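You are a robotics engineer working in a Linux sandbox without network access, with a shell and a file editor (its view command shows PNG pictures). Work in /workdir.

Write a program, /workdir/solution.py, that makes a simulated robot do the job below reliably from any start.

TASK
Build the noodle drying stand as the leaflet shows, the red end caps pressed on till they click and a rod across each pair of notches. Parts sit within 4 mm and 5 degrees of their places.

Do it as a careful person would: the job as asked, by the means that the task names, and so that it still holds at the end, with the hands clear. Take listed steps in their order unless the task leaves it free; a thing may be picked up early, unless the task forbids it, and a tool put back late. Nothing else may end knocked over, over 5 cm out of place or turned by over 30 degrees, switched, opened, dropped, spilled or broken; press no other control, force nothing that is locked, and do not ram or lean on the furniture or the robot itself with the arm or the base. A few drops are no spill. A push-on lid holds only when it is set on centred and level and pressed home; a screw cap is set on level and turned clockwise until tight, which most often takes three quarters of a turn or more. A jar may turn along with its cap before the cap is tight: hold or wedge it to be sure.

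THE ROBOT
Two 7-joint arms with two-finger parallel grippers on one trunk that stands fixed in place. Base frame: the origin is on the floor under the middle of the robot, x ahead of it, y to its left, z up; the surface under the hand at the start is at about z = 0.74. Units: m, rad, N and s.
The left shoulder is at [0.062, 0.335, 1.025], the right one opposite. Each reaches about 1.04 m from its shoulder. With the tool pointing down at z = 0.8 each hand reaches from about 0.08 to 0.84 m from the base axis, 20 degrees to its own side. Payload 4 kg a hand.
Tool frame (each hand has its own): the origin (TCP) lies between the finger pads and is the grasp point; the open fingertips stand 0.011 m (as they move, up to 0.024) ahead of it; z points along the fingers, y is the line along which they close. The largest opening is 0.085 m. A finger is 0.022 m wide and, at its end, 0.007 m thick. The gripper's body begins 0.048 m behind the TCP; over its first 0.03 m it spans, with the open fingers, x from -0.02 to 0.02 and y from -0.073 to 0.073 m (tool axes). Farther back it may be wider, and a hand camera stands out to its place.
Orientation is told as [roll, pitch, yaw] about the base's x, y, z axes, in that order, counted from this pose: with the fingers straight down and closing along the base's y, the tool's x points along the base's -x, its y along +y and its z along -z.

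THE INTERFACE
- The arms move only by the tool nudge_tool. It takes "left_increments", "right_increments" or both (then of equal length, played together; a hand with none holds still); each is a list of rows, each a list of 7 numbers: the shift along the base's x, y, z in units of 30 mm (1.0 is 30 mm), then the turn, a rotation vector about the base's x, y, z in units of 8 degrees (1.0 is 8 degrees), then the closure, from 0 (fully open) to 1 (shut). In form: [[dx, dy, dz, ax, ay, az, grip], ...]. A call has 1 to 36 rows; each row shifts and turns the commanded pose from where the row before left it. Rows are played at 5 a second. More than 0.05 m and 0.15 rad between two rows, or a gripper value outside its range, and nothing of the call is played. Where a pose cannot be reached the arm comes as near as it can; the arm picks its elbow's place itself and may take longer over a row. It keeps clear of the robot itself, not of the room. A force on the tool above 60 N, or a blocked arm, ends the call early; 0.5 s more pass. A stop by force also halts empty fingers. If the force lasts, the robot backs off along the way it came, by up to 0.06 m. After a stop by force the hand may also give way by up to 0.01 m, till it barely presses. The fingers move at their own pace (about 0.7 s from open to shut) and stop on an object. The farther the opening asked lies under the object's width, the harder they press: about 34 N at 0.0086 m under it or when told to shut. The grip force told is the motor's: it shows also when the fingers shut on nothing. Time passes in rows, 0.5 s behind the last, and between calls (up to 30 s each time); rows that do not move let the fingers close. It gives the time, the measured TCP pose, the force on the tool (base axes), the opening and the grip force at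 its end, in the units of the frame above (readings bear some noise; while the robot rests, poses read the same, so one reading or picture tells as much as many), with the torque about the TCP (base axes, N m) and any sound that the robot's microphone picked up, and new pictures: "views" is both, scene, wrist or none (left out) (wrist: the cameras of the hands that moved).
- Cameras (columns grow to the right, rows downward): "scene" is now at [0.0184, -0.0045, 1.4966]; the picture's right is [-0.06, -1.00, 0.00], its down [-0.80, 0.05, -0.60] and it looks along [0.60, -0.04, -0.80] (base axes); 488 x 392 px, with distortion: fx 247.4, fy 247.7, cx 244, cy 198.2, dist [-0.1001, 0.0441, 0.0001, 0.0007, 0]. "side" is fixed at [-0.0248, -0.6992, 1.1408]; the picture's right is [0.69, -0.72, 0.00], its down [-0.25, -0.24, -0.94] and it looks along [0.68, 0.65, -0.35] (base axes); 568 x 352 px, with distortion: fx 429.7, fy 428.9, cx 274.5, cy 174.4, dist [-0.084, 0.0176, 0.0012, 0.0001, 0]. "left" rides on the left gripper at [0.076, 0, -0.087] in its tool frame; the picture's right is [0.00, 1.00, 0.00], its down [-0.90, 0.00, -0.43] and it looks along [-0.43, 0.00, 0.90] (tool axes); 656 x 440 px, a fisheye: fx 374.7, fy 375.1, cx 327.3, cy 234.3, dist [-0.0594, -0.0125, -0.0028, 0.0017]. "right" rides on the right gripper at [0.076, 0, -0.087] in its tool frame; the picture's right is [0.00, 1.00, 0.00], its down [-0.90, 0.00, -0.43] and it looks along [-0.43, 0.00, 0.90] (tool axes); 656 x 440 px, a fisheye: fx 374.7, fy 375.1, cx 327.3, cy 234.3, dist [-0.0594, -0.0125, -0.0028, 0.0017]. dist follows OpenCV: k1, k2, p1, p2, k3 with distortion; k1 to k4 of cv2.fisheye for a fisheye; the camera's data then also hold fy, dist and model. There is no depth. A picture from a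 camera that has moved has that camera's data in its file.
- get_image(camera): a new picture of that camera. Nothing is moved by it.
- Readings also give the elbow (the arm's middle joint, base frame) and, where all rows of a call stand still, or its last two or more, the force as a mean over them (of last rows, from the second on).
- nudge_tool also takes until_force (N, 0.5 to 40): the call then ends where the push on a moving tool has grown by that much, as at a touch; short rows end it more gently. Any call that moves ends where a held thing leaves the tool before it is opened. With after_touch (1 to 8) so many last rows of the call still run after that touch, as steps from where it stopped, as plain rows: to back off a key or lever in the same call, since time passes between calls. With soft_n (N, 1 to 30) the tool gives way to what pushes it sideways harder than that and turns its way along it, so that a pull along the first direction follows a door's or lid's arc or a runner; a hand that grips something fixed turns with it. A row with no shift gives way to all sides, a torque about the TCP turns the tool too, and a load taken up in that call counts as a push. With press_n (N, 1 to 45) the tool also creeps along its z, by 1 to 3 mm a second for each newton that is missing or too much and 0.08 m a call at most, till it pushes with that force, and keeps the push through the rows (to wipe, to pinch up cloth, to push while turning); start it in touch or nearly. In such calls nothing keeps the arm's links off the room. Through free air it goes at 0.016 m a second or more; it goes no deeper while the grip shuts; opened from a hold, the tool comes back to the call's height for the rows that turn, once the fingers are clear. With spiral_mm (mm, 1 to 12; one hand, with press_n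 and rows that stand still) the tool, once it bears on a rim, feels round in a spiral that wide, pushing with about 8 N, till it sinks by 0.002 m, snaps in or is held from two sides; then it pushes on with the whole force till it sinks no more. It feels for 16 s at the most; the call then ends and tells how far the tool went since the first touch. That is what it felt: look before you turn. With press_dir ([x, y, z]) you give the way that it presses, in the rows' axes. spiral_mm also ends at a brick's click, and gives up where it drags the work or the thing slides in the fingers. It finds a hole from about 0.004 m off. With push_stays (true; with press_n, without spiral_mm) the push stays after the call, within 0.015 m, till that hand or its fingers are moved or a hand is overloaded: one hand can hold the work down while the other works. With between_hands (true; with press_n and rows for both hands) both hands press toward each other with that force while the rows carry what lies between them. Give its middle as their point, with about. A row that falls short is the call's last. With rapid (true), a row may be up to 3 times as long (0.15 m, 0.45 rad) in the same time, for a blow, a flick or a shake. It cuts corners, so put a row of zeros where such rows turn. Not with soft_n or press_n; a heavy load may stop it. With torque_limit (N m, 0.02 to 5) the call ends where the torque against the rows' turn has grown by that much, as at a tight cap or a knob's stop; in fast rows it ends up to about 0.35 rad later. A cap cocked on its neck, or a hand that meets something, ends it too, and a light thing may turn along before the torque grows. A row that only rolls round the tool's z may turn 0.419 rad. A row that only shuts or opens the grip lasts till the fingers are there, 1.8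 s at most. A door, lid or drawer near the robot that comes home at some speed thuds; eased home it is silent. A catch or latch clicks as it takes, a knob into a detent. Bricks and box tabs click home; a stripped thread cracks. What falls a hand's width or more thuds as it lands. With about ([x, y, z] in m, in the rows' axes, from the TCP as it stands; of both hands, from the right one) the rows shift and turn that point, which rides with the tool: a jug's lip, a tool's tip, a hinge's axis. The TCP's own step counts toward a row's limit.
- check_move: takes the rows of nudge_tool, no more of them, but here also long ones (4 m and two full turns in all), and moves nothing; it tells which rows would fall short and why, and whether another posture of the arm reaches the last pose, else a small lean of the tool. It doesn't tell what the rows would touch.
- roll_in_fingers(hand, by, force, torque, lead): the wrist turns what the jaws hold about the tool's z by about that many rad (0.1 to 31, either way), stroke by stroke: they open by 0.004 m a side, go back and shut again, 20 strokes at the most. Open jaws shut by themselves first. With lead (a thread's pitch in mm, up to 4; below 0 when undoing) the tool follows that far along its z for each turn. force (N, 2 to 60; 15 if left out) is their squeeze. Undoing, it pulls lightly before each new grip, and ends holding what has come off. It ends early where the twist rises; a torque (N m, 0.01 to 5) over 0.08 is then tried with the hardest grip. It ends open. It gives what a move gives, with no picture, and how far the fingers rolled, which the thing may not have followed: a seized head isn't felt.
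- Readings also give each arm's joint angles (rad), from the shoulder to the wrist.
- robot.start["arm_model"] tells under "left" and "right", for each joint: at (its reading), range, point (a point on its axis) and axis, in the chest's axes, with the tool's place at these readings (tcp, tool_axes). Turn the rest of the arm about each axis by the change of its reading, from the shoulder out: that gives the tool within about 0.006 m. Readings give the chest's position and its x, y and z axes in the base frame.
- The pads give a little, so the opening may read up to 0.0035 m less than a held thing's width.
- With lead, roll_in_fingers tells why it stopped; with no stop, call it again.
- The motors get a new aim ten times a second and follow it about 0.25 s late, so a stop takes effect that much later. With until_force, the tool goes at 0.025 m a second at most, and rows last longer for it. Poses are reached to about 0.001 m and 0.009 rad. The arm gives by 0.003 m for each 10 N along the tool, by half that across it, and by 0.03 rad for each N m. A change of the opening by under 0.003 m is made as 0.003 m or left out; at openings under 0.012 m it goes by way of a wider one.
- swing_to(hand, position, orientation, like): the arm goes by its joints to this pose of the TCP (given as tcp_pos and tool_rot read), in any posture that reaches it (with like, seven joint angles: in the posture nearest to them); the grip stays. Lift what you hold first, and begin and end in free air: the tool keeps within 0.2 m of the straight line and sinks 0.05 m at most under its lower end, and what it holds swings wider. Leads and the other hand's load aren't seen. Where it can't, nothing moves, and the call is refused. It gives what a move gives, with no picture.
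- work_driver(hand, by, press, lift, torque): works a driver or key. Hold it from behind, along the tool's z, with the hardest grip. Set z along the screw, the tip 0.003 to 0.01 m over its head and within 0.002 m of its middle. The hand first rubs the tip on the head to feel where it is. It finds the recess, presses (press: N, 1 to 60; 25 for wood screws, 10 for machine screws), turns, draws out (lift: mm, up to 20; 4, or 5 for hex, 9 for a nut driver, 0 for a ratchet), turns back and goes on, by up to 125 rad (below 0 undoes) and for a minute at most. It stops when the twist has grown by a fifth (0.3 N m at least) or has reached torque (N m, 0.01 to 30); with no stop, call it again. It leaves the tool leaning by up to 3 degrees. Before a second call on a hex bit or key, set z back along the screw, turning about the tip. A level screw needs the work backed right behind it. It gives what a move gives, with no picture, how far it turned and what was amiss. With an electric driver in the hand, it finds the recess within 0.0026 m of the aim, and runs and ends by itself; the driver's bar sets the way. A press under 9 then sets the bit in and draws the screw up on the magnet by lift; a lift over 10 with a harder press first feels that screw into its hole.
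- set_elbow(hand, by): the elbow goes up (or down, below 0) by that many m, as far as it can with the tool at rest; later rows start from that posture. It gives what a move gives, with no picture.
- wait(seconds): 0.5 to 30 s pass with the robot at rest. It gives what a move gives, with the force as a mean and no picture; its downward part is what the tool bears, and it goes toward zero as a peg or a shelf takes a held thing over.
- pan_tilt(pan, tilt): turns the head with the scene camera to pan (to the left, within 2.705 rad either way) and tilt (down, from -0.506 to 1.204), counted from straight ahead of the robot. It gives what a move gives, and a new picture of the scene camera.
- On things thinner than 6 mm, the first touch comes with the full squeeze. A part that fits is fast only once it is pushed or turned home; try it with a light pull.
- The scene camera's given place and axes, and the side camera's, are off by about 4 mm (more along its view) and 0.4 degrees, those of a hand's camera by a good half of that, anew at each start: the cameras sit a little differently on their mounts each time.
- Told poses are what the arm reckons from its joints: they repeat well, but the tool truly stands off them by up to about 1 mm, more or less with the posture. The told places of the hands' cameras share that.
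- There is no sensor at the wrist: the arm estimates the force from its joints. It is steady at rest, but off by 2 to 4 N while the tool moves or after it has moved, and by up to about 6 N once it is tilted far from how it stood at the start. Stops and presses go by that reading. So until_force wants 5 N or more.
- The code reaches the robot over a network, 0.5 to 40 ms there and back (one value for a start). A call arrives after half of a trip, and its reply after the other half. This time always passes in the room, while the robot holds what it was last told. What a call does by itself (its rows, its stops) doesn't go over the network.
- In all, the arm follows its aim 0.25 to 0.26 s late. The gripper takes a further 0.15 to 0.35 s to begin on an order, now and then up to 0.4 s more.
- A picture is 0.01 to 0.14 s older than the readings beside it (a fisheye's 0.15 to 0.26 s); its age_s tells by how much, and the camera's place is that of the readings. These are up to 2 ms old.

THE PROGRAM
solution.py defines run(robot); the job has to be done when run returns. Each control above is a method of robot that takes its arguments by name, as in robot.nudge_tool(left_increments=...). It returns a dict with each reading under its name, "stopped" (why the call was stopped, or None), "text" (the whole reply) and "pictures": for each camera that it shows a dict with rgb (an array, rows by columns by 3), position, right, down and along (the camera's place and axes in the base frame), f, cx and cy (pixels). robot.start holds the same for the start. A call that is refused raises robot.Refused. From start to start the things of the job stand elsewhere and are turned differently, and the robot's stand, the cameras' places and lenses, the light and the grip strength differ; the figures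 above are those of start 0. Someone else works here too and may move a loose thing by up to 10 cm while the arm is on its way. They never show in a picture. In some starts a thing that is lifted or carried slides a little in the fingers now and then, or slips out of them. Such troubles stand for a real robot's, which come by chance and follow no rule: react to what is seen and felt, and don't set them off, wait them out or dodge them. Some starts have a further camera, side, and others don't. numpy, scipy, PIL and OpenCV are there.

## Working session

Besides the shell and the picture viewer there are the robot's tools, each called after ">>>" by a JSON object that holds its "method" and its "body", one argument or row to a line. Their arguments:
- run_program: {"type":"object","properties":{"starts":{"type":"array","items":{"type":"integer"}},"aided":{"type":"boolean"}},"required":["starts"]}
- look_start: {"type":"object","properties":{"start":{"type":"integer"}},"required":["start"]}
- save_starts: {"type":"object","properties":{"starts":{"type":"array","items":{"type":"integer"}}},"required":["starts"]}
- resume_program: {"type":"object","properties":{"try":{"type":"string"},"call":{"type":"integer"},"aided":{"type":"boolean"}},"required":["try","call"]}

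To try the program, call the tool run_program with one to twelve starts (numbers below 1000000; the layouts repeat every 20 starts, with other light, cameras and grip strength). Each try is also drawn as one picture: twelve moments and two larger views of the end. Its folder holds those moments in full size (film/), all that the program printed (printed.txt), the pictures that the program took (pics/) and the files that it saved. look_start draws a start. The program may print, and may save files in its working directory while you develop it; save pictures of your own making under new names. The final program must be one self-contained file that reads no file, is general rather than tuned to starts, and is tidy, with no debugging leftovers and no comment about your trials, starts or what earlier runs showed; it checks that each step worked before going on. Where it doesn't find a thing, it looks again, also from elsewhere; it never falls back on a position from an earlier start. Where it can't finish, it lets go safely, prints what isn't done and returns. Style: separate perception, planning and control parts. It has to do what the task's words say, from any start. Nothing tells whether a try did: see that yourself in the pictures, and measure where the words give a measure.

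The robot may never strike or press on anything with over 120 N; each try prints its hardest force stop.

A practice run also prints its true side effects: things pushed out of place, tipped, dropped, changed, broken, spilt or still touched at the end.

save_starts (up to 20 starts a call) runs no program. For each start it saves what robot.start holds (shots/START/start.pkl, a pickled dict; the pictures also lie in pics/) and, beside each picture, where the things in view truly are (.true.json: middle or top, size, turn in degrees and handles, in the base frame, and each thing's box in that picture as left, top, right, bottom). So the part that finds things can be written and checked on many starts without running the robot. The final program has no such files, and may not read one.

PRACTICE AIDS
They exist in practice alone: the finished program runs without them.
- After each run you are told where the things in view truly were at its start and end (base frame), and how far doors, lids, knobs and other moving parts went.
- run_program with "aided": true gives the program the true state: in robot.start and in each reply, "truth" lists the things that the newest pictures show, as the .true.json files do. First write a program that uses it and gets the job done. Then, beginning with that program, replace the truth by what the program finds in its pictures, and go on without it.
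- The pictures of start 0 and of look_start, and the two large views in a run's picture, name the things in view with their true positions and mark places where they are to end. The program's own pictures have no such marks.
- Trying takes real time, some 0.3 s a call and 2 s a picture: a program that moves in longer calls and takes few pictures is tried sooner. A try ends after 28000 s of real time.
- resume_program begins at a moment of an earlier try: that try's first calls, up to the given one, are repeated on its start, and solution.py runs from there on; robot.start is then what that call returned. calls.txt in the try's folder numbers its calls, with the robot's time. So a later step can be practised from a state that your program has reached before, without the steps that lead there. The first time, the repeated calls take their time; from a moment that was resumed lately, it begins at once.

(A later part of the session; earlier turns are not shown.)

```bash
cd /workdir && sed -n 1,330p src/2_perception.py
```

```text
# =============================================================================
# Perception: cameras, fitting the shapes' edges to pictures, finding things
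# =============================================================================

EDGE_CONTRAST = 0.030       # least change of colour per pixel, over the brightness, at an edge
GOOD_FIT = 0.66             # share of a body's visible edges that the pictures have to show

# How far a fitted pose may stray from the expected one: shifts, then turns.
LYING_FLAT = np.array([0.01, 0.01, 0.0004, 0.003, 0.003, 0.1])          # about the room's axes
LYING_ANYHOW = np.array([0.01, 0.01, 0.01, 0.1, 0.1, 0.1])
UNDISTURBED = np.array([0.004, 0.004, 0.0006, 0.006, 0.006, 0.03])
SEATED = np.array([0.003, 0.003, 0.0015, 0.01, 0.01, 0.02])
BETWEEN_PADS = np.array([0.004, 0.0015, 0.004, 0.008, 0.05, 0.008])     # about the tool's axes
MOUNT_ERROR = np.array([0.002, 0.002, 0.003, 0.004, 0.004, 0.004])
ARM_ERROR = np.array([0.0004, 0.0004, 0.0004, 0.001, 0.001, 0.001])
TABLE_ERROR = 0.01
SEAT_TOLERANCE = (0.003, 0.06)

# The heights over the table on which parts are looked for, the likeliest first.
LEVELS = {"post": (0, 0.03, 0.015), "rail": (0, 0.03, 0.015), "cap": (0, 0.03, 0.015), "rod": (0.012, 0, 0.03, 0.171)}
MATERIAL = {"post": "brown", "rail": "brown", "cap": "red", "rod": "pale"}


class View:
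    """A picture with its camera. A hand's picture also has that hand's pose and opening."""

    def __init__(self, picture, tool=None, opening=0.0):
        u, _, vt = np.linalg.svd(np.column_stack([picture[k] for k in ("right", "down", "along")]))
        self.told = self.pose = Pose(picture["position"], u @ vt)
        self.focal = np.array([picture["f"], picture.get("fy", picture["f"])])
        self.centre = np.array([picture["cx"], picture["cy"]])
        self.dist = np.r_[picture.get("dist", []), np.zeros(5)]
        self.fisheye = picture.get("model") == "fisheye"
        self.rgb = cv2.GaussianBlur(np.asarray(picture["rgb"], np.float32), (0, 0), 0.6)
        self.tool, self.opening = tool, opening
        self.materials = {}

    def remount(self, error):
        """Correct the camera's told pose by a shift and a turn about its own axes."""
        self.pose = self.told @ Pose(error[:3], turn(error[3:6]))
        self.__dict__.pop("unblocked", None)
        return self

    def project(self, points):
        q, k = self.pose.unmap(points), self.dist
        x, y, z = q[..., 0], q[..., 1], q[..., 2]
        if self.fisheye:
            r = np.hypot(x, y) + 1e-12
            t = np.minimum(np.arctan2(r, z), 1.3)
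            scale = t * np.polyval([k[3], k[2], k[1], k[0], 1], t * t) / r
            u, v = x * scale, y * scale
        else:
            x, y = x / np.maximum(z, 1e-3), y / np.maximum(z, 1e-3)
            r2 = x * x + y * y
            scale = np.polyval([k[4], k[1], k[0], 1], r2)
            u = x * scale + 2 * k[2] * x * y + k[3] * (r2 + 2 * x * x)
            v = y * scale + 2 * k[3] * x * y + k[2] * (r2 + 2 * y * y)
        return np.stack([u, v], -1) * self.focal + self.centre

    def in_frame(self, pixels, border=3):
        size = np.array(self.rgb.shape[1::-1])
        return ((pixels > border) & (pixels < size - 1 - border)).all(-1)

    def sample(self, pixels, image=None):
        """The picture's values at a two-dimensional array of pixel places."""
        pixels = np.clip(pixels, -9999, 9999).astype(np.float32)
        return cv2.remap(self.rgb if image is None else image, pixels[..., 0], pixels[..., 1],
                         cv2.INTER_LINEAR, borderMode=cv2.BORDER_REPLICATE)

    def hidden(self, points, solids, margin):
        """Which of the points lie behind one of the solids."""
        hidden = np.zeros(len(points), bool)
        if len(points) and len(solids):
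            rays = unit(points - self.pose.p)
            centres = np.array([solid.pose.p for solid in solids]) - self.pose.p
            radii = np.linalg.norm([solid.half for solid in solids], axis=1) + margin
            misses = (centres ** 2).sum(1) - (rays @ centres.T).max(0) ** 2
            for solid in itertools.compress(solids, misses < radii ** 2):
                hidden |= solid.hides(self.pose.p, points, margin)
        return hidden

    def redness(self):
        """A picture in which a cap's outline shows but its shading does not."""
        red, green = self.rgb[..., 0], self.rgb[..., 1]
        return np.dstack([200 * np.clip((red - green) / (red + green + 20), 0, 0.5), np.full_like(red, 100)])

    def unblocked(self):
        """One where the hand's own fingers are not in the picture, else zero."""
        mask = np.ones(self.rgb.shape[:2], np.float32)
        for solid, _ in finger_solids(millimetres(self.opening)) if self.tool else ():
            skin = self.tool.map(solid.skin(0.01))
            skin = skin[self.pose.unmap(skin)[:, 2] > 0.03]
            if len(skin) > 2:
                cv2.fillConvexPoly(mask, cv2.convexHull(self.project(skin).astype(np.int32)), 0)
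        return cv2.erode(mask, np.ones((9, 9), np.uint8))

    def between_fingers(self, points):
        return self.tool is not None and np.abs(self.tool.unmap(points)[:, 1]) < self.opening / 2 + 0.0015

    def shows(self, pixels):
        free = self.sample(pixels.reshape(-1, pixels.shape[-2], 2), self.unblocked) > 0.99
        return self.in_frame(pixels) & free.reshape(pixels.shape[:-1])


# ---- the edges of the shapes: rows of (point, direction, whether it marks an end) ----

def line_edge(a, b, step=0.006, end=False):
    a, b = np.array(a, float), np.array(b, float)
    count = max(int(np.linalg.norm(b - a) / step), 1)
    points = a + np.outer((np.arange(count) + 0.5) / count, b - a)
    return np.c_[points, np.tile(unit(b - a), (count, 1)), np.full(count, end)]


def ring_edge(pose, radius, count=20, end=True):
    angles = np.linspace(0, 2 * np.pi, count, endpoint=False)
    spokes = np.c_[np.cos(angles), np.sin(angles), 0 * angles]
    return np.c_[pose.map(radius * spokes), np.cross(UP, spokes) @ pose.R.T, np.full(count, end)]


def loop_edge(corners, step, end=False):
    return np.vstack([line_edge(a, b, step, end) for a, b in zip(corners, np.roll(corners, -1, 0))])


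def flank_edges(radius, z0, z1, eye, step=0.006):
    """The two lines along which a cylinder turns away from the eye."""
    middle = np.arctan2(eye[1], eye[0])
    spread = np.arccos(min(radius / np.hypot(eye[0], eye[1]), 1))
    flanks = [radius * heading(middle + s * spread) for s in (1, -1)]
    return np.vstack([line_edge(f + z0 * UP, f + z1 * UP, step) for f in flanks])


def cap_outline(eye):
    """A cap's outline as seen from the eye: its rounded end, its flanks and half of its rim."""
    middle = (CAP_LENGTH / 2 - CAP_ROUNDING) * UP
    dome = ring_edge(Pose(R=axes_along(eye - middle)), 1.0, 28)
    dome = dome[dome[:, 2] > 0.05]
    dome[:, :3] = middle + (CAP_RADIUS - CAP_ROUNDING) * unit(dome[:, :3] * (1, 1, 0)) + CAP_ROUNDING * dome[:, :3]
    rim = ring_edge(Pose(-CAP_LENGTH / 2 * UP), CAP_RADIUS, 24)
    facing = ((eye[:2] - rim[:, :2]) * rim[:, :2]).sum(1) > 0
    rim = rim[facing == (eye[2] > -CAP_LENGTH / 2)]
    return np.vstack([dome, rim, flank_edges(CAP_RADIUS, 0.001 - CAP_LENGTH / 2, middle[2], eye, 0.002)])


SQUARE = np.array([(1, 1), (1, -1), (-1, -1), (-1, 1)])


@functools.lru_cache(None)
def fixed_edges(kind):
    if kind == "base":
        top = np.c_[SQUARE, np.ones(4)] * BASE_SIZE / 2
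        holes = [ring_edge(Pose((x * HOLE_X, y * HOLE_Y, top[0, 2])), HOLE_RADIUS) for x, y in SQUARE]
        return np.vstack([loop_edge(top, 0.008), *holes])
    if kind == "leaflet":
        sheet = np.c_[np.zeros(4), SQUARE * (LEAFLET_WIDTH / 2, LEAFLET_HEIGHT / 2) + (0, LEAFLET_HEIGHT / 2)]
        return loop_edge(sheet @ turn(LEAFLET_LEAN * Y).T, 0.01)
    if kind == "rail":
        h, w, l = RAIL_HEIGHT / 2, RAIL_WIDTH / 2, RAIL_LENGTH / 2
        edges = [line_edge((-h, s * w, -l), (-h, s * w, l)) for s in (1, -1)]
        edges += [line_edge((h, s * w, a), (h, s * w, b)) for s in (1, -1) for a, b in rail_teeth()]
        edges += [line_edge((h, -w, z), (h, w, z), end=True) for z in rail_teeth().ravel()[1:-1]]
        for s in (1, -1):
            edges.append(loop_edge(np.c_[SQUARE * (h, w), np.full(4, s * l)], 0.004, True))
            edges += [ring_edge(Pose((x, 0, s * HOLE_Y), axes_along(X)), 0.0055, 12) for x in (h, -h)]
        return np.vstack(edges)
    rings = {
        "post": [(-POST_LENGTH / 2, POST_RADIUS), (SHOULDER, POST_RADIUS), (POST_LENGTH / 2, 0.003)],
        "rod": [(z, ROD_RADIUS) for z in both(ROD_LENGTH)],
    }
    return np.vstack([ring_edge(Pose(z * UP), radius) for z, radius in rings[kind]])


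def edges_from(eye, piece):
    """A piece's fixed edges and its flanks as seen from the eye, in the room's frame."""
    eye = piece.pose.unmap(eye)
    edges = [cap_outline(eye) if piece.kind == "cap" else fixed_edges(piece.kind)]
    if piece.kind in ("post", "rod"):
        for solid in SOLIDS[piece.kind]:
            z0, z1 = solid.pose.p[2] - solid.half[2], solid.pose.p[2] + solid.half[2]
            edges.append(flank_edges(solid.half[0], z0 + 0.002, z1 - 0.003, eye, min(0.006, (z1 - z0) / 10)))
    edges = np.vstack(edges)
    return np.c_[piece.pose.map(edges[:, :3]), edges[:, 3:6] @ piece.pose.R.T, edges[:, 6]]


def visible_edges(view, body, others):
    """The body's edge points that the view can see, with their directions and end marks."""
    edges = np.vstack([edges_from(view.pose.p, piece) for piece in body.pieces()])
    pixels = view.project(edges[:, :3])
    edges = edges[view.shows(pixels) | view.in_frame(pixels) & view.between_fingers(edges[:, :3])]
    if body.kind != "cap":
        edges = edges[~view.hidden(edges[:, :3], body.solids(), -0.0004)]
    edges = edges[~view.hidden(edges[:, :3], others, 0.0008)]
    return edges[:, :3], edges[:, 3:6], edges[:, 6] > 0


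def edge_profiles(view, image, points, directions, offsets):
    """Each edge point's normal in the picture, and the image's change and level along that normal."""
    pixels = view.project(points)
    along = unit(view.project(points + 0.001 * directions) - pixels)
    normals = along[:, ::-1] * (1, -1)
    steps = np.r_[offsets[0] - 1, offsets[0] - 0.5, offsets, offsets[-1] + 0.5, offsets[-1] + 1]
    places = pixels[:, None] + steps[:, None] * normals[:, None]
    colours = sum(view.sample(places + a * along[:, None], image) for a in (-1.5, 0, 1.5)) / 3
    change = np.linalg.norm(colours[:, 4:] - colours[:, :-4], axis=2) / 2
    return normals, change, np.linalg.norm(colours[:, 2:-2], axis=2) + 40


class Matches:
    """For each visible edge point of a body, the picture's edge within reach (pixels) of it."""

    def __init__(self, view, body, others, reach):
        self.view = view
        self.points, directions, self.ends = visible_edges(view, body, others)
        self.found = np.zeros(len(self.points), bool)
        self.offsets = np.zeros(len(self.points))
        self.normals = np.zeros((len(self.points), 2))
        if not len(self.points):
            return
        steps = np.arange(-reach - 0.5, reach + 0.6, 0.5)
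        image = view.redness if body.kind == "cap" else view.rgb
        self.normals, change, level = edge_profiles(view, image, self.points, directions, steps)
        before, here, after = change[:, :-2], change[:, 1:-1], change[:, 2:]
        contrast = here / level[:, 1:-1]
        peaks = (here >= before) & (here > after) & (contrast > EDGE_CONTRAST)
        merit = peaks * np.sqrt(contrast) * np.exp(-(steps[1:-1] / reach) ** 2)
        best = np.arange(len(merit)), merit.argmax(1)
        curve = np.minimum(before[best] + after[best] - 2 * here[best], -1e-6)
        self.found = peaks[best]
        self.offsets = (steps[1:-1][best[1]] + 0.25 * (before[best] - after[best]) / curve) * self.found

    def hits(self):
        """Which points have their edge close by, once the whole picture is shifted to suit them."""
        normals = self.normals * self.found[:, None]
        shift = robust_step(normals, self.offsets, np.zeros(2), np.full(2, 0.7), 3.0)
        return self.found & (np.abs(self.offsets - normals @ shift) < 1.2)

    def slopes(self, frame):
        """How the offsets shrink as the body shifts along, and turns about, the frame's axes."""
        pixels = self.view.project(self.points)
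        push = np.column_stack([((self.view.project(self.points + 1e-4 * a) - pixels) * self.normals).sum(1)
                                for a in np.eye(3)]) * self.found[:, None] / 1e-4
        return np.c_[push @ frame.R, np.cross(self.points - frame.p, push) @ frame.R]


def robust_step(slopes, offsets, so_far, leeway, reach):
    """The step that best removes the offsets, heedless of stray ones, with so_far + step in the leeway."""
    step = np.zeros(len(leeway))
    for softness in (reach, reach / 2, reach / 3, reach / 3):
        weighted = slopes.T / (1 + ((offsets - slopes @ step) / softness) ** 2) ** 2
        step = np.linalg.solve(weighted @ slopes + np.diag(leeway ** -2.0),
                               weighted @ offsets - so_far / leeway ** 2)
    return step


class Fit:
    """A body at its fitted pose, and how well the pictures bear that out."""

    def __init__(self, body, views, others):
        self.body, self.pose = body, body.pose
        matches = [Matches(view, body, others, 3.0) for view in views]
        hits = np.concatenate([m.hits() for m in matches])
        ends = np.concatenate([m.ends for m in matches])
        self.count = len(hits)
        self.sides = hits[~ends].sum() / ((~ends).sum() + 1)
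        self.ends = (hits[ends].sum() + 1.5) / (ends.sum() + 3)
        self.support = 0.6 * self.sides + 0.4 * self.ends

    @property
    def good(self):
        return self.support > GOOD_FIT and self.ends > 0.4


def fit_body(body, views, others=(), leeway=UNDISTURBED, axes=np.eye(3), reaches=(6, 4, 2, 2)):
    """Shift and turn a body, within the leeway about the given axes, till its edges match."""
    def moved(x):
        return Pose(body.pose.p + axes @ x[:3], turn(axes @ x[3:]) @ body.pose.R)

    x = np.zeros(6)
    for reach in reaches:
        start = moved(x)
        matches = [Matches(view, body.at(start), others, reach) for view in views]
        slopes = np.vstack([m.slopes(Pose(start.p, axes)) for m in matches])
        x = x + robust_step(slopes, np.concatenate([m.offsets for m in matches]), x, leeway, reach)
    return Fit(body.at(moved(x)), views, others)


def best_fit(bodies, views, others=(), **how):
    """The fit that explains the most edges and claims the fewest that are not there."""
    fits = (fit_body(body, views, others, **how) for body in bodies)
    return max(fits, key=lambda fit: (fit.support - 0.5) * fit.count)


# ---- coarse finding, on maps of level planes ----

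class Plan:
    """A square grid on the table, about a centre."""

    def __init__(self, centre, radius, step):
        self.step, self.size = step, 2 * int(radius / step) + 1
        self.centre = np.array([centre[0], centre[1], 0])

    def points(self, z, angle=0.0):
        """The grid at a height, turned by the angle: rows run along that heading."""
        ticks = (np.arange(self.size) - self.size // 2) * self.step
        return (self.centre + z * UP + ticks[None, :, None] * heading(angle)
                + ticks[:, None, None] * heading(angle + np.pi / 2))

    def turned(self, image, angle):
        """A map made on the unturned grid, as on the grid turned by the angle."""
        warp = cv2.getRotationMatrix2D((self.size // 2, self.size // 2), np.degrees(angle), 1)
        return cv2.warpAffine(image, warp, (self.size, self.size))

    def place(self, row, column, z, angle=0.0):
        u, v = (column - self.size // 2) * self.step, (row - self.size // 2) * self.step
        return self.centre + z * UP + u * heading(angle) + v * heading(angle + np.pi / 2)

    def mean(self, image, length, width):
        return cv2.blur(image, tuple(2 * int(d / self.step / 2) + 1 for d in (length, width)))

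    def peaks(self, score, spacing, least, most):
        """(score, row, column) of the highest separate peaks."""
        tops = score >= cv2.dilate(score, np.ones((2 * int(spacing / self.step) + 1,) * 2, np.uint8))
        rows, columns = np.nonzero(tops & (score > least))
        return sorted(zip(score[rows, columns], rows, columns), reverse=True)[:most]


def ramp(value, low, high):
    return np.clip((value - low) / (high - low), 0, 1).astype(np.float32)
```

```bash
cd /workdir && sed -n 330,800p src/2_perception.py
```

```text
    return np.clip((value - low) / (high - low), 0, 1).astype(np.float32)


def colour_map(view, points):
    """The view's colours at a grid of points, and where it shows them."""
    pixels = view.project(points)
    return view.sample(pixels), view.shows(pixels)


def table_colour(views, base):
    """The table's colour, as the views' camera sees it to both sides of the base."""
    grid = Plan(base.p, 0.3, 0.005).points(base.p[2] - BASE_SIZE[2] / 2)
    outside = np.abs(base.unmap(grid)[..., :2]) - BASE_SIZE[:2] / 2
    beside = (outside[..., 0] < 0) & (outside[..., 1] > 0.02)
    maps = [colour_map(view, grid) for view in views]
    colours = np.vstack([colours[shown & beside] for colours, shown in maps])
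    low, high = np.percentile(colours[:, 0], (20, 50))
    return np.median(colours[(colours[:, 0] >= low) & (colours[:, 0] <= high)], axis=0)


def materials(rgb, table):
    """How much each pixel looks like each material, by its colour against the table's."""
    bright, green, blue = np.moveaxis(np.log((rgb + 4) / (table + 4)), -1, 0)
    red, blue = bright - green, blue - green
    wood = np.maximum(ramp(bright, -0.1, 0.1) * ramp(-blue, 0.07, 0.14), ramp(bright, 0.6, 0.7) * (blue < 0))
    coloured = ramp(np.hypot(red, blue), 0.25, 0.3) * ramp(np.maximum(bright, green), 0.1, 0.3)
    slopes = np.linalg.norm([np.gradient(c) for c in np.moveaxis(np.log(rgb + 30), -1, 0)], axis=(0, 1))
    return {
        "edge": ramp(cv2.dilate(slopes, np.ones((3, 3))), 0.02, 0.12),
        "brown": wood * ramp(red, 0.05, 0.1) * (red < 0.35),
        "pale": ramp(bright, 0.4, 0.6) * ramp(-red, 0.0, 0.03) * ramp(-blue, 0.01, 0.05),
        "red": ramp(red, 0.35, 0.55) * ramp(-blue, -0.45, -0.3) * ramp(bright, -1.0, -0.7),
        "white": ramp(green, 0.5, 0.7) * ramp(blue - red, 0.1, 0.2),
        "thing": np.maximum(wood, coloured),
    }


def share(views, points, material):
    """For a grid of points, the share of the views showing them that see the material there."""
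    total = count = 0
    for view in views:
        pixels = view.project(points)
        shown = view.shows(pixels)
        total, count = total + shown * view.sample(pixels, view.materials[material]), count + shown
    return (total / np.maximum(count, 2)).astype(np.float32)


def shading_slopes(views, points):
    """On a grid of points, the views' mean change of brightness from row to row and column to column."""
    total = count = 0
    for view in views:
        colours, shown = colour_map(view, points)
        slopes = np.dstack(np.gradient(np.log(colours.sum(-1) + 30)))
        total, count = total + shown[..., None] * slopes, count + shown[..., None]
    return (total / np.maximum(count, 2)).astype(np.float32)


def find_base(view):
    """The base's rough pose: the oblong of its size that is warmest in colour against its border."""
    plan = Plan((0.52, 0), 0.6, 0.004)
    top = NOMINAL_TABLE + BASE_SIZE[2]
    colours, shown = colour_map(view, plan.points(top))
    warmth = (colours[..., 0] - colours[..., 2]) * shown
    candidates = []
    for angle in np.radians(np.arange(-90, 90, 3)):
        image = plan.turned(warmth, angle)
        score = 2 * plan.mean(image, *BASE_SIZE[:2]) - plan.mean(image, *BASE_SIZE[:2] + 0.04)
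        row, column = np.unravel_index(score.argmax(), score.shape)
        place = plan.place(row, column, top - BASE_SIZE[2] / 2, angle)
        candidates.append((score.max(), Pose(place, turn(angle * UP))))
    return max(candidates, key=lambda c: c[0])[1]


def find_leaflet(views, base):
    """The leaflet behind the base, from the line along which its white foot meets the table."""
    plan, table = Plan(base.p, 0.5, 0.004), base.p[2] - BASE_SIZE[2] / 2
    white = share(views, plan.points(table), "white")
    ahead = np.arctan2(base.R[1, 0], base.R[0, 0])
    candidates = []
    for angle in ahead + np.radians(np.arange(-20, 21)):
        strips = plan.mean(plan.turned(white, angle), 0.008, LEAFLET_WIDTH)
        score = np.roll(strips, -2, 1) - np.roll(strips, 2, 1)
        row, column = np.unravel_index(score.argmax(), score.shape)
        candidates.append((score.max(), Pose(plan.place(row, column, table, angle), turn(angle * UP))))
    strength, pose = max(candidates, key=lambda c: c[0])
    if strength < 0.3:
        return None
    return fit_body(Body("leaflet", pose), views, (), LYING_FLAT, reaches=(10, 6, 4, 2)).body


def guess_standing_posts(views, plan, table):
    """Where a post may stand: at every height, brown between two edges as far apart as its own."""
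    feet = plan.points(table)
    likely = share(views, feet + 0.14 * UP, "brown") > 0.2
    feet = feet[likely][:30000, None]
    total = count = 0
    for view, z in itertools.product(views if len(feet) else (), np.linspace(0.04, 0.14, 5)):
        aside = POST_RADIUS * unit(np.cross(UP, feet - view.pose.p))
        pixels = [view.project(feet + z * UP + s * aside) for s in (0, 1, -1)]
        flanks = np.minimum(*(view.sample(p, view.materials["edge"]) for p in pixels[1:]))
        shown = view.shows(pixels[0])
        total, count = total + shown * flanks * view.sample(pixels[0], view.materials["brown"]), count + shown
    score = np.zeros(likely.shape, np.float32)
    score.flat[np.flatnonzero(likely)[:30000]] = total / np.maximum(count, 10)
    for _, row, column in plan.peaks(score, 0.02, 0.08, 8):
        yield [Pose(plan.place(row, column, table + POST_LENGTH / 2))]


def guess_caps(views, plan, level):
    red = share(views, plan.points(level + CAP_RADIUS), "red")
    score = plan.mean(red, 0.018, 0.018) - plan.mean(red, 0.06, 0.06)
    for _, row, column in plan.peaks(score, 0.014, 0.2, 8):
        place = plan.place(row, column, level + CAP_RADIUS)
        yield [Pose(place)] + [Pose(place, axes_along(heading(a))) for a in np.arange(6) * np.pi / 6]


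def guess_sticks(kind, views, plan, level):
    """Where a part may lie on a level: between two straight edges as long and as far apart as its own."""
    z = level + THICKNESS[kind] / 2
    slopes = shading_slopes(views, plan.points(level + RAIL_HEIGHT if kind == "rail" else z))
    colour = share(views, plan.points(z), MATERIAL[kind])
    shift = int(round(THICKNESS[kind] / 2 / plan.step))
    angles = np.radians(np.arange(0, 180, 2))
    scores = []
    for angle in angles:
        across = plan.turned(slopes[..., 0] * np.cos(angle) - slopes[..., 1] * np.sin(angle), angle)
        edges = np.abs(plan.mean(across, LENGTH[kind], 0.004))
        inside = ramp(plan.mean(plan.turned(colour, angle), LENGTH[kind], 0.006), 0.3, 1)
        scores.append(plan.turned(inside * np.minimum(np.roll(edges, shift, 0), np.roll(edges, -shift, 0)), -angle))
    scores = np.array(scores)
    best = scores.max(0)
    taken = []
    for _, row, column in plan.peaks(best, 0.008, 0.008, 200):
        pose = Pose(plan.place(row, column, z), axes_along(heading(angles[scores[:, row, column].argmax()])))
        if not any(np.hypot(*other.unmap(pose.p)[:2]) < 0.015 for other in taken) and len(taken) < 10:
            taken.append(pose)
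            ways = {"rod": [0 * X], "post": [0 * X, np.pi * X], "rail": np.outer(np.arange(4), np.pi / 2 * UP)}
            yield [pose.spun(way) for way in ways[kind]]


def guesses(kind, views, plan, table):
    """Groups of poses at which a part may be, the likeliest first: one group for each place."""
    if kind == "post":
        yield from guess_standing_posts(views, plan, table)
    for level in table + np.array(LEVELS[kind]):
        yield from guess_caps(views, plan, level) if kind == "cap" else guess_sticks(kind, views, plan, level)


def spine(body):
    return body.pose.map(np.outer(np.linspace(-0.4, 0.4, 9) * LENGTH[body.kind], UP))


def overlap(body, other):
    return np.median(other.distance(spine(body))) < 0.002


def has_its_colour(body, views):
    return share(views, spine(body)[None], MATERIAL[body.kind]).mean() > 0.35


def settle(part, views, others, table):
    """A found part, put straight where it very nearly stands or lies flat, and a cap the right way round."""
    kind, pose = part.kind, part.pose
    leeway = {"cap": 0.7, "post": 0.04}.get(kind, 0.03)
    upright = np.hypot(*pose.axis[:2]) < leeway
    if not upright and abs(pose.axis[2]) > 1.03 * leeway:
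        return part
    axis = unit(pose.axis * ((0, 0, 1) if upright else (1, 1, 0)))
    ways = [axes_along(axis) @ turn(quarter * np.pi / 2 * UP) for quarter in range(4)]
    axes = max(ways, key=lambda R: R[:, 0] @ pose.R[:, 0])
    if kind == "rail" and axes[:, 0] @ pose.R[:, 0] < 0.97:
        return part
    half = np.ptp(part_points(kind) @ axes[2]) / 2
    heights = table + half + np.array([0, BASE_SIZE[2]])
    z = next((z for z in heights if abs(z - pose.p[2]) < 0.004), pose.p[2])
    part = part.at(Pose((*pose.p[:2], z), axes))
    if kind == "cap":
        flipped = part.at(part.pose.spun(np.pi * X))
        part = flipped if hollowness(flipped, views, others) > hollowness(part, views, others) else part
    return fit_body(part, views, others, LYING_FLAT * (1, 1, 0.1, 0.01, 0.01, 2)).body


def hollowness(cap, views, others):
    """How much the end that should be open looks it: below zero if plain, zero if not in sight."""
    face = cap.pose @ Pose(-CAP_LENGTH / 2 * UP)
    rings = np.array([ring_edge(face, radius, 12)[:, :3] for radius in (0.0025, 0.0075)])
    ratios = []
    for view in views:
        colours, shown = colour_map(view, rings)
        if unit(face.p - view.pose.p) @ face.axis > 0.25 and shown.all() and not view.hidden(rings[0], others, 0).any():
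            ratios.append(np.divide(*colours[..., 0].mean(1)))
    return 0.8 - np.median(ratios) if ratios else 0.0


def find_parts(kind, wanted, views, plan, table, known):
    """Up to so many parts of a kind, other than the known bodies."""
    found = []
    for poses in guesses(kind, views, plan, table) if wanted else ():
        bodies, others = [Body(kind, pose) for pose in poses], known + found
        if any(overlap(bodies[0], other) for other in others):
            continue
        fit = best_fit(bodies, views, solids_of(others), leeway=LYING_ANYHOW, reaches=(6, 6, 4, 2, 2))
        if fit.good and has_its_colour(fit.body, views) and not any(overlap(fit.body, other) for other in others):
            found.append(settle(fit.body, views, solids_of(others), table))
        if len(found) == wanted:
            break
    return found


def find_clutter(views, plan, table, known):
    """Points in the low things on the table that are none of the known bodies."""
    standing = cv2.morphologyEx((share(views, plan.points(table + 0.004), "thing") > 0.75).astype(np.uint8),
                                cv2.MORPH_OPEN, np.ones((2, 2), np.uint8)) > 0
    points = plan.points(table + 0.004)[standing]
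    for body in known:
        near = np.min([body.distance(points + z * UP) for z in (0, 0.012)], axis=0)
        points = points[near > 0.005]
    layers = [points]
    while len(points) and len(layers) < 8:
        points = points + 0.004 * UP
        points = points[share(views, points[:, None], "thing")[:, 0] > 0.95]
        layers.append(points)
    return np.vstack(layers)


def calibrate(views, base):
    """The mounting error of the views' camera and the base's pose, from views of the base.

    Besides these, each view gets a small error of its own, for the arm's posture.
    """
    loose = LYING_FLAT + [0.01, 0.01, 0.005, 0, 0, 0]
    leeway = np.r_[MOUNT_ERROR, 0.02, 0.02, TABLE_ERROR, 1e-5, 1e-5, 0.1, np.tile(ARM_ERROR, len(views))]
    x = np.zeros(len(leeway))
    for view in views:
        view.remount(x[:6])
    fits = [fit_body(Body("base", base), [view], (), loose, reaches=(12, 8, 6, 4, 2)) for view in views]
    used = [(view, fit.pose) for view, fit in zip(views, fits) if fit.sides > 0.8 and fit.count > 60]
    if len(used) < 5:
        return None
    views, poses = zip(*used)
    for _ in range(3):
        common = Pose(base.p + x[6:9], turn(x[9:12]) @ base.R)
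        slopes, offsets = [], []
        for i, (view, pose) in enumerate(zip(views, poses)):
            m, mine = Matches(view, Body("base", pose), (), 2.0), slice(12 + 6 * i, 18 + 6 * i)
            rows = np.zeros((len(m.points), len(x)))
            rows[:, :6], rows[:, 6:12] = -m.slopes(view.pose), m.slopes(Pose(common.p))
            rows[:, mine] = m.slopes(Pose(view.tool.p))
            lead = np.r_[pose.p - common.p, turn_vector(pose.R @ common.R.T)]
            slopes.append(rows)
            offsets.append(m.offsets + rows[:, 6:12] @ lead - rows[:, mine] @ x[mine])
        x = x + robust_step(np.vstack(slopes), np.concatenate(offsets), x, leeway, 20.0)
        common = Pose(base.p + x[6:9], turn(x[9:12]) @ base.R)
        poses = [fit_body(Body("base", common), [view.remount(x[:6])], reaches=(4, 2)).pose for view in views]
    return x[:6], common



def fit_load(load, view):
    """The held part's fit in the room's frame. It may have slid or swung between the pads."""
    def fit(poses):
        return best_fit([load.at(view.tool @ pose) for pose in poses], [view],
                        leeway=BETWEEN_PADS, axes=view.tool.R, reaches=(8, 6, 4, 2))

    unmoved = fit([load.pose])
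    if unmoved.support > 0.85 and unmoved.ends > 0.65:
        return unmoved
    slides = itertools.product((0, 0.007, -0.007, 0.014, -0.014), (0, 0.007, -0.007), (0, 0.12, -0.12, 0.25, -0.25))
    grip = np.array([0, 0, 0.012])
    slid = fit([Pose(grip + (x, 0, z), turn(swing * Y)) @ load.pose.shifted(-grip) for x, z, swing in slides])
    return slid if slid.support > unmoved.support + 0.07 else unmoved


def misfit(part, wanted):
    """How far and by what angle a part is off the wanted one."""
    along = part.pose.axis @ wanted.pose.axis
    angle = np.arccos(np.clip(abs(along) if part.kind in ("rail", "rod") else along, -1, 1))
    return np.array([np.linalg.norm(part.pose.p - wanted.pose.p), angle])


class Bench:
    """What is known of the table and of the things on it."""

    def __init__(self, base):
        self.table = base.p[2] - BASE_SIZE[2] / 2
        self.stand, self.leaflet, self.loose = Body("base", base), None, []
        self.clutter, self.area = np.zeros((0, 3)), None

    def bodies(self, but=None):
        return [body for body in [self.stand, self.leaflet, *self.loose] if body and body is not but]

    def floor_under(self, part):
        on_base = (np.abs(self.stand.pose.unmap(part.pose.p)[:2]) < BASE_SIZE[:2] / 2).all()
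        return self.table + BASE_SIZE[2] * on_base

    def lacking(self, kind):
        """How many parts of a kind are neither in the stand nor found."""
        return (len(SEATS[kind]) - sum(seat[0] == kind for seat in self.stand.filled)
                - sum(part.kind == kind for part in self.loose))

    def refit_stand(self, views, others=(), search=False):
        """Bring the stand's pose up to date, and tell whether it was seen."""
        others = [*others, *solids_of(self.bodies(self.stand))]
        fit = fit_body(self.stand, views, others)
        for view in views if search else ():
            if fit.sides < 0.6:
                rough = find_base(view)
                rough = max((rough, rough.spun(np.pi * UP)), key=lambda pose: pose.R[:, 0] @ self.stand.pose.R[:, 0])
                fit = fit_body(self.stand.at(Pose([*rough.p[:2], self.stand.pose.p[2]], rough.R)), views, (),
                               LYING_FLAT, reaches=(12, 8, 6, 4, 2))
        if fit.sides >= 0.6:
            self.stand = fit.body
        return fit.sides >= 0.6

    def check_seat(self, seat, views):
        """Mark a seat as filled or empty where the pictures show it clearly, and tell whether it is filled."""
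        wanted, rest = self.stand.seated(seat), self.stand.without(seat)
        fit = fit_body(wanted, views, rest.solids(), SEATED)
        in_place = (misfit(fit.body, wanted) < SEAT_TOLERANCE).all()
        if fit.good and in_place:
            self.stand = self.stand.including(seat)
        elif fit.good or fit.count > 20 and (fit.sides < 0.4 or seat[0] == "rod" and fit.ends < 0.3):
            self.stand = rest
        return seat in self.stand.filled

    def survey(self, views):
        """Find everything anew."""
        self.loose = []
        if not self.refit_stand(views, search=True):
            return
        for seat in ORDER:
            self.check_seat(seat, views)
        self.leaflet = find_leaflet(views, self.stand.pose) or self.leaflet
        plan = Plan(self.stand.pose.p + 0.05 * Y, 0.55, 0.002)
        for kind in ("rail", "post", "cap", "rod"):
            self.loose += find_parts(kind, self.lacking(kind), views, plan, self.table, self.bodies())
        self.clutter = find_clutter(views, Plan(plan.centre, 0.6, 0.003), self.table, self.bodies())
        if self.area is None:
            parts = [self.stand, *self.loose]
            self.area = Delaunay(np.vstack([part.pose.map(part_points(part.kind))[::7, :2] for part in parts]))
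```

```bash
cd /workdir && cat src/3_planning.py
```

```text
# =============================================================================
# Planning: reach, clearance, grasps, releases, routes and viewpoints
# =============================================================================
# Options are weighed by a cost without unit: 1 is a slight drawback, 5 a last resort.

FINGER_PLAY = 0.013         # how much wider than a part the fingers open
FLOOR_GAP = 0.0017          # between a fingertip and what the part lies on
LEAST_GAP, EASY_GAP, TRAVEL_GAP = 0.001, 0.012, 0.018
HOVER = 0.012               # between a held part and its seat's mouth, for the last look
STANDOFF = 0.05             # between the open hand and its grasp, for the last look
ROW_STRIDE = (0.045, 0.13)
JOINT_COMFORT = np.array([0.4, 0.3, 0.4, 0.5, 0.4, 0.25, 0.4])      # wanted distance from a joint's limit
LOWEST_VIEW, OVER_THE_STAND, HIGHEST_ROUTE = 0.975, 0.99, 1.2

# How far a part sinks from its first touch to its seat.
SINKING = {"post": HOLE_DEPTH, "rail": PIN_LENGTH, "cap": PIN_LENGTH - RAIL_HEIGHT, "rod": NOTCH_DEPTH}

# Grasps: places along the part (a rod's towards the camera), and how far the fingertips reach past them.
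GRASP_PLACES = {"post": (0.043, 0.015), "rail": (0.0, 0.036, -0.036), "cap": (0.0,), "rod": (0.012, 0.022, 0.032)}
GRASP_DEPTHS = {"post": (0.0135, 0.005), "rail": (0.006,), "cap": (0.007, 0.003), "rod": (0.008, 0.005)}
GRASP_TILTS = (0.0, 0.25, -0.25, 0.5, -0.5, 0.8, -0.8, 1.1, -1.1)
GRASP_ROLLS = (0.0, 0.25, -0.25, 0.5, -0.5)
SPINS = np.arange(24) * np.pi / 12


def sweep(start, goal, laps=0, stride=ROW_STRIDE):
    """The poses on the straight way to the goal, turning about the vertical by so many more laps."""
    (lean, yaw), (goal_lean, goal_yaw) = lean_and_yaw(start.R), lean_and_yaw(goal.R)
    shift, leaning, swing = goal.p - start.p, goal_lean - lean, wrap(goal_yaw - yaw) + 2 * np.pi * laps
    count = int(max(np.linalg.norm(shift) / stride[0], (np.linalg.norm(leaning) + abs(swing)) / stride[1])) + 1
    return [Pose(start.p + t * shift, tool_axes(lean + t * leaning, yaw + t * swing))
            for t in np.arange(1, count + 1) / count]


def pose_error(pose, goal):
    return np.r_[goal.p - pose.p, turn_vector(goal.R @ pose.R.T)]


def pose_gaps(pose, goal):
    """The distance and the angle between two poses."""
    return np.linalg.norm(pose_error(pose, goal).reshape(2, 3), axis=1)


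class Chain:
    """An arm's joints, to foresee how it will follow a way."""

    def __init__(self, start, hand):
        model = start["arm_model"][hand]
        chest = Pose(start["chest position"], Rotation.from_matrix(np.transpose(start["chest axes"])).as_matrix())
        self.rest, self.limits = np.array(model["at"]), np.array(model["range"])
        self.points, self.axes = chest.map(model["point"]), unit(np.array(model["axis"])) @ chest.R.T
        self.tool = chest @ Pose(model["tcp"], Rotation.from_matrix(np.transpose(model["tool_axes"])).as_matrix())

    def forward(self, joints):
        """The tool's pose and its Jacobian."""
        place, axes, points, hinges = np.zeros(3), np.eye(3), [], []
        for point, hinge, R in zip(self.points, self.axes, turn(self.axes * (joints - self.rest)[:, None])):
            points.append(place + axes @ point)
            hinges.append(axes @ hinge)
            axes = axes @ R
            place = points[-1] - axes @ point
        tool = Pose(place, axes) @ self.tool
        return tool, np.hstack([np.cross(hinges, tool.p - points), hinges]).T

    def follow(self, joints, poses):
        """The strain of following the poses with the least motion of the joints, and the joints at the end."""
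        worst = 0.0
        for pose in poses + 3 * poses[-1:]:
            tool, jacobian = self.forward(joints)
            error = pose_error(tool, pose)
            joints = joints + jacobian.T @ np.linalg.solve(jacobian @ jacobian.T + 2e-4 * np.eye(6), error)
            spare = np.minimum(joints - self.limits[:, 0], self.limits[:, 1] - joints)
            if spare[[3, 5, 6]].min() < -0.1:
                return np.inf, joints
            worst = max(worst, 3 * (np.maximum(1 - spare / JOINT_COMFORT, 0) ** 2).sum())
        return (worst if np.abs(error).max() < 0.002 and spare[[3, 5, 6]].min() > 0.03 else np.inf), joints


class Posture:
    """An arm with its tool's pose and its joint angles, as it is or as it will be."""

    def __init__(self, chain, tool, joints):
        self.chain, self.tool, self.joints = chain, tool, np.array(joints)

    def reach(self, goal):
        """The strain of going to the goal the better way round, the laps for that, and the posture there."""
        swing = wrap(lean_and_yaw(goal.R)[1] - lean_and_yaw(self.tool.R)[1])
        best = np.inf, 0, self
        for laps in (0, -1 if swing > 0 else 1):
            detour = 0.06 * abs(swing + 2 * np.pi * laps)
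            if detour < best[0]:
                strain, joints = self.chain.follow(self.joints, sweep(self.tool, goal, laps, (0.08, 0.3)))
                if strain + detour < best[0]:
                    best = strain + detour, laps, Posture(self.chain, goal, joints)
        return best


class Space:
    """What a hand and its load have to keep clear of: the table, known bodies and clutter."""

    def __init__(self, bodies, table, clutter=np.zeros((0, 3))):
        self.table, self.clutter = table, cKDTree(clutter)
        self.pieces = [piece.solids() for body in bodies for piece in body.pieces()]
        self.bounds = []
        for solids in self.pieces:
            corners = [s.pose.p + sign * np.abs(s.pose.R) @ s.half for s in solids for sign in (1, -1)]
            self.bounds.append((np.min(corners, axis=0) - 0.03, np.max(corners, axis=0) + 0.03))

    def gaps(self, points, margins=0.0):
        """The points' least distance from each body that is near them."""
        margins = np.broadcast_to(margins, len(points))
        lowest, highest = points.min(0), points.max(0)
        gaps = [np.inf]
        for solids, (low, high) in zip(self.pieces, self.bounds):
            if (low < highest).all() and (high > lowest).all():
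                near = ((points > low) & (points < high)).all(1)
                if near.any():
                    gaps.append(min((solid.distance(points[near]) - margins[near]).min() for solid in solids))
        return np.array(gaps)

    def clutter_gap(self, points):
        low = points[points[:, 2] < self.table + 0.06]
        return self.clutter.query(low, distance_upper_bound=0.03)[0].min(initial=np.inf)

    def crowding(self, tool, shifts, opening):
        """The cost of having the hand at this pose and at these shifts from it."""
        points, margins = hand_points(millimetres(opening))
        points = tool.map(points)
        if points[:, 2].min() < self.table + LEAST_GAP or self.gaps(points, margins).min() < LEAST_GAP:
            return np.inf
        points = np.vstack([points] + [points + shift for shift in shifts])
        gaps = self.gaps(points, np.tile(margins, len(shifts) + 1))
        if gaps.min() < LEAST_GAP:
            return np.inf
        tightness = np.maximum(1 - np.r_[gaps, self.clutter_gap(points)] / EASY_GAP, 0)
        return (3 * tightness ** 2 + 6 * tightness ** 8).sum()

    def lets_pass(self, tool, opening, load):
        """Whether the hand and its load (a body in the tool's frame, or None) can travel through this pose."""
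        points, margins = hand_points(millimetres(opening))
        if load:
            carried = load.pose.map(part_points(load.kind))
            points, margins = np.vstack([points, carried]), np.r_[margins, np.zeros(len(carried))]
        points = tool.map(points)
        return min(points[:, 2].min() - self.table, self.clutter_gap(points),
                   self.gaps(points, margins).min()) > TRAVEL_GAP


def route(posture, goal, space, opening, load):
    """The way to the goal: up to the lowest height at which it is free, across, and down."""
    start, laps = posture.tool, posture.reach(goal)[1]
    for rise in np.arange(0, HIGHEST_ROUTE - min(start.p[2], goal.p[2]), 0.015):
        height = min(start.p[2], goal.p[2]) + rise
        first, last = (pose.shifted(max(height - pose.p[2], 0) * UP) for pose in (start, goal))
        across = sweep(first, last, laps)
        if all(space.lets_pass(pose, opening, load) for pose in [last, first] + across[:-1]):
            break
    else:
        return None
    pause = [first] if height > start.p[2] else []
    return sweep(start, first) + pause + across + (sweep(last, last) + sweep(last, goal)) * int(height > goal.p[2])


class Stop:
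    """A pose for the tool, the shift by which it backs out of there, and what choosing it costs."""

    def __init__(self, tool, cost=0.0, way_out=None):
        self.tool = tool
        self.way_out = STANDOFF * along_pads(tool.R[:, 1]) if way_out is None else way_out
        self.cost = cost + 2 * np.arccos(np.clip(-tool.axis[2], -1, 1)) ** 2

    @property
    def entry(self):
        return self.tool.shifted(self.way_out)

    @property
    def overhead(self):
        """The entry, raised to where a load passes over the stand."""
        return self.entry.shifted(max(OVER_THE_STAND - self.entry.p[2], 0) * UP)

    def shifts(self):
        """Shifts from the stop along the way out, and on upward."""
        count = int(np.ceil(np.linalg.norm(self.way_out) / 0.026))
        out = np.outer(np.arange(1, count + 1) / count, self.way_out)
        return np.vstack([out, self.way_out + np.outer((0.04, 0.09, 0.15), UP)])


def along_pads(closing):
    """The steepest direction in the plane of the pads."""
    return unit(UP - closing * closing[2])


def easiest(posture, stops, space, opening, bound=np.inf, onward=None):
    """The cost of the stop that is cheapest with crowding and strain, and that stop (None: none under bound).

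    onward(stop, posture there, bound) tells the cost of what has to follow.
    """
    best = None
    for stop in sorted(stops, key=lambda stop: stop.cost):
        cost = stop.cost
        if cost >= bound:
            break
        cost += space.crowding(stop.tool, stop.shifts(), opening)
        if cost >= bound:
            continue
        strain, _, there = posture.reach(stop.tool)
        cost += strain
        if cost < bound:
            cost += 0.5 * there.reach(stop.overhead)[0] + (onward(stop, there, bound - cost) if onward else 0)
        if cost < bound:
            bound, best = cost, stop
    return (bound if best else np.inf), best


def is_upright(part):
    return abs(part.pose.axis[2]) > 0.85


def closing_lines(part):
    """The directions along which the fingers may close on a part."""
    axis = part.pose.axis
    if part.kind == "rail":
        return [s * line for line in part.pose.R.T[:2] if abs(line[2]) < 0.75 for s in (1, -1)]
    if is_upright(part):
        return [unit(np.cross(axis, heading(spin))) for spin in SPINS[::2]]
    return [turn(roll * axis) @ unit(np.cross(axis, s * UP)) for s in (1, -1) for roll in GRASP_ROLLS]


def grasps(part, floor):
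    """Every grasp of a part that keeps the fingertips over the floor and has enough of it between the pads."""
    kind, axis = part.kind, part.pose.axis
    opening, tip = THICKNESS[kind] + FINGER_PLAY, fingertip(THICKNESS[kind])
    tips = np.array([(x, s * y, tip) for x in both(FINGER_WIDTH) for s in (1, -1)
                     for y in (opening / 2, opening / 2 + 0.007)])
    for closing, tilt in itertools.product(closing_lines(part), GRASP_TILTS):
        up = along_pads(closing)
        ahead = turn(tilt * closing) @ -up
        axes = np.column_stack([np.cross(closing, ahead), closing, ahead])
        across = np.cross(closing, axis)
        across = across if across @ ahead > 0 else -across
        for (i, place), (j, depth) in itertools.product(enumerate(GRASP_PLACES[kind]), enumerate(GRASP_DEPTHS[kind])):
            point = part.pose.p + axis * (place * np.sign(axes[:, 0] @ axis) if kind == "rod" else place)
            tool = Pose(point - (tip - depth) * ahead, axes)
            tool = tool.shifted(up * max(floor + FLOOR_GAP - tool.map(tips)[:, 2].min(), 0) / up[2])
            bite = ((tool.map(tips) - point) @ across).max()
            if bite > 0.0035:
                cost = 0.4 * (i + j + (tilt != 0)) + max(1 - bite / 0.007, 0)
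                yield Stop(tool, cost)
                if abs(tilt) > 0.4:
                    yield Stop(tool, cost + 1, -0.15 * ahead)


def in_hand(part, tool):
    """The part in the tool's frame, as the closing pads leave it: in the middle and square to them."""
    pose = tool.inverse() @ part.pose
    axis = unit(pose.axis * (1, 0, 1))
    x = np.cross(Y, axis)
    if part.kind == "rail":
        x = max((x, -x, Y, -Y), key=lambda way: way @ pose.R[:, 0])
    return Body(part.kind, Pose(pose.p * (1, 0, 1), axes_along(axis, x)))


def alike(part, present=None):
    """The poses in which a part is as good as in its own; a round one's spins count from its present pose."""
    flips = (0, np.pi) if part.kind in ("rail", "rod") else (0,)
    if part.kind == "rail":
        return [part.pose.spun(flip * X) for flip in flips]
    x = (present or part.pose).R[:, 0]
    ways = [Pose(part.pose.p, axes_along(part.pose.spun(flip * X).axis, x)) for flip in flips]
    return [way.spun(spin * UP) for way in ways for spin in SPINS]


def releases(goals, load, tool=None):
    """The stops at which the load is at one of the (cost, pose) goals; turning from the tool's pose costs."""
    stops = []
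    for cost, pose in goals:
        there = pose @ load.pose.inverse()
        if there.axis[2] < 0.1 and abs(there.R[2, 1]) < 0.9:
            stops.append(Stop(there, cost + (min(3 * pose_gaps(tool, there)[1], 1) if tool else 0)))
    return stops


def first_lift(part):
    """How far a part has to rise to be free of a hole or a pin."""
    return (0.008 + SINKING[part.kind] * (part.kind == "post" and is_upright(part) or part.pose.p[2] > 0.87)) * UP


def plan_fetch(posture, part, goals, space, floor, shunned, bound):
    """The cost and the stop of the best grasp from which the part can be taken to one of the goals."""
    opening, itself = THICKNESS[part.kind] + FINGER_PLAY, Space([part], -np.inf)
    points = part.pose.map(part_points(part.kind)) + first_lift(part)

    def onward(stop, there, bound):
        hand, margins = hand_points(millimetres(opening))
        way = np.vstack([np.outer(np.linspace(0, 1, 8), stop.way_out), stop.way_out + np.outer(np.arange(10), 0.018 * UP)])
        if (itself.gaps(stop.tool.map(hand), margins).min() < 0.002
                or space.gaps(np.vstack([points + shift for shift in way])).min() < -0.0015):
            return np.inf
        return easiest(there, releases(goals, in_hand(part, stop.tool)), space, opening, bound)[0]

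    stops = list(grasps(part, floor))
    for stop in stops:
        stop.cost += 2 * sum((pose_gaps(stop.tool, pose) < (0.02, 0.2)).all() for pose in shunned)
    return easiest(posture, stops, space, opening, bound, onward)


def resting_places(part, space, area):
    """(cost, pose) of free places in the area at which the part would lie better than it does."""
    def free(points, gap):
        return (area.find_simplex(points[:, :2]) >= 0).all() and min(space.gaps(points).min(), space.clutter_gap(points)) > gap

    kind, axis = part.kind, part.pose.axis
    low = space.table + THICKNESS[kind] / 2
    grid = Plan(part.pose.p, 0.5, 0.025).points(low).reshape(-1, 3)
    grid = grid[np.argsort(np.linalg.norm(grid - part.pose.p, axis=1))]
    spots = [spot for spot in grid if free(spot[None], 0.029)]
    lying = [axes_along(heading(spin)) for spin in SPINS[::3]]
    if kind == "cap":
        ways = [(0, low, axes_along(UP, heading(spin))) for spin in SPINS[::3]]
        ways += [(3, low, R @ turn(flip * UP)) for R in lying for flip in (0, np.pi) if axis[2] < 0.5]
    elif kind == "rail":
        ways = [(0, space.table + RAIL_HEIGHT / 2, R) for R in lying]
        rolls = (0.6, -0.6) if part.pose.R[2, 0] > -0.5 else (2.17, -2.17)
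        ways += [(3, low + 0.014, R @ turn(roll * UP)) for R in lying for roll in rolls]
    else:
        ways = [(0, low, R @ turn(flip * UP)) for R in lying for flip in (0, np.pi)]
    goals = []
    for cost, z, R in ways:
        poses = (Pose((*spot[:2], z), R) for spot in spots)
        roomy = (pose for pose in poses if free(pose.map(part_points(kind)), 0.018))
        goals += [(cost, pose) for pose in itertools.islice(roomy, 0, 13, 6)]
    return goals


def viewpoints(target, lean, yaw, distance):
    """Stops from which the hand's camera sees the target, near to a wanted lean and yaw."""
    aim = CAMERA_PLACE + distance * CAMERA_AIM
    stops = []
    for dx, dy, swing in itertools.product(np.linspace(-0.6, 0.6, 9), np.linspace(-0.6, 0.6, 9), (0, 0.5, -0.5)):
        axes = tool_axes(np.array([lean[0] + dx, lean[1] + dy, 0]), yaw + swing)
        tool = Pose(target - axes @ aim, axes)
        stops.append(Stop(tool.shifted(tool.axis * max(LOWEST_VIEW - tool.p[2], 0) / tool.axis[2]), 0, 0.001 * UP))
        stops[-1].cost = 5 * (dx * dx + dy * dy) + abs(swing)
    return stops
```

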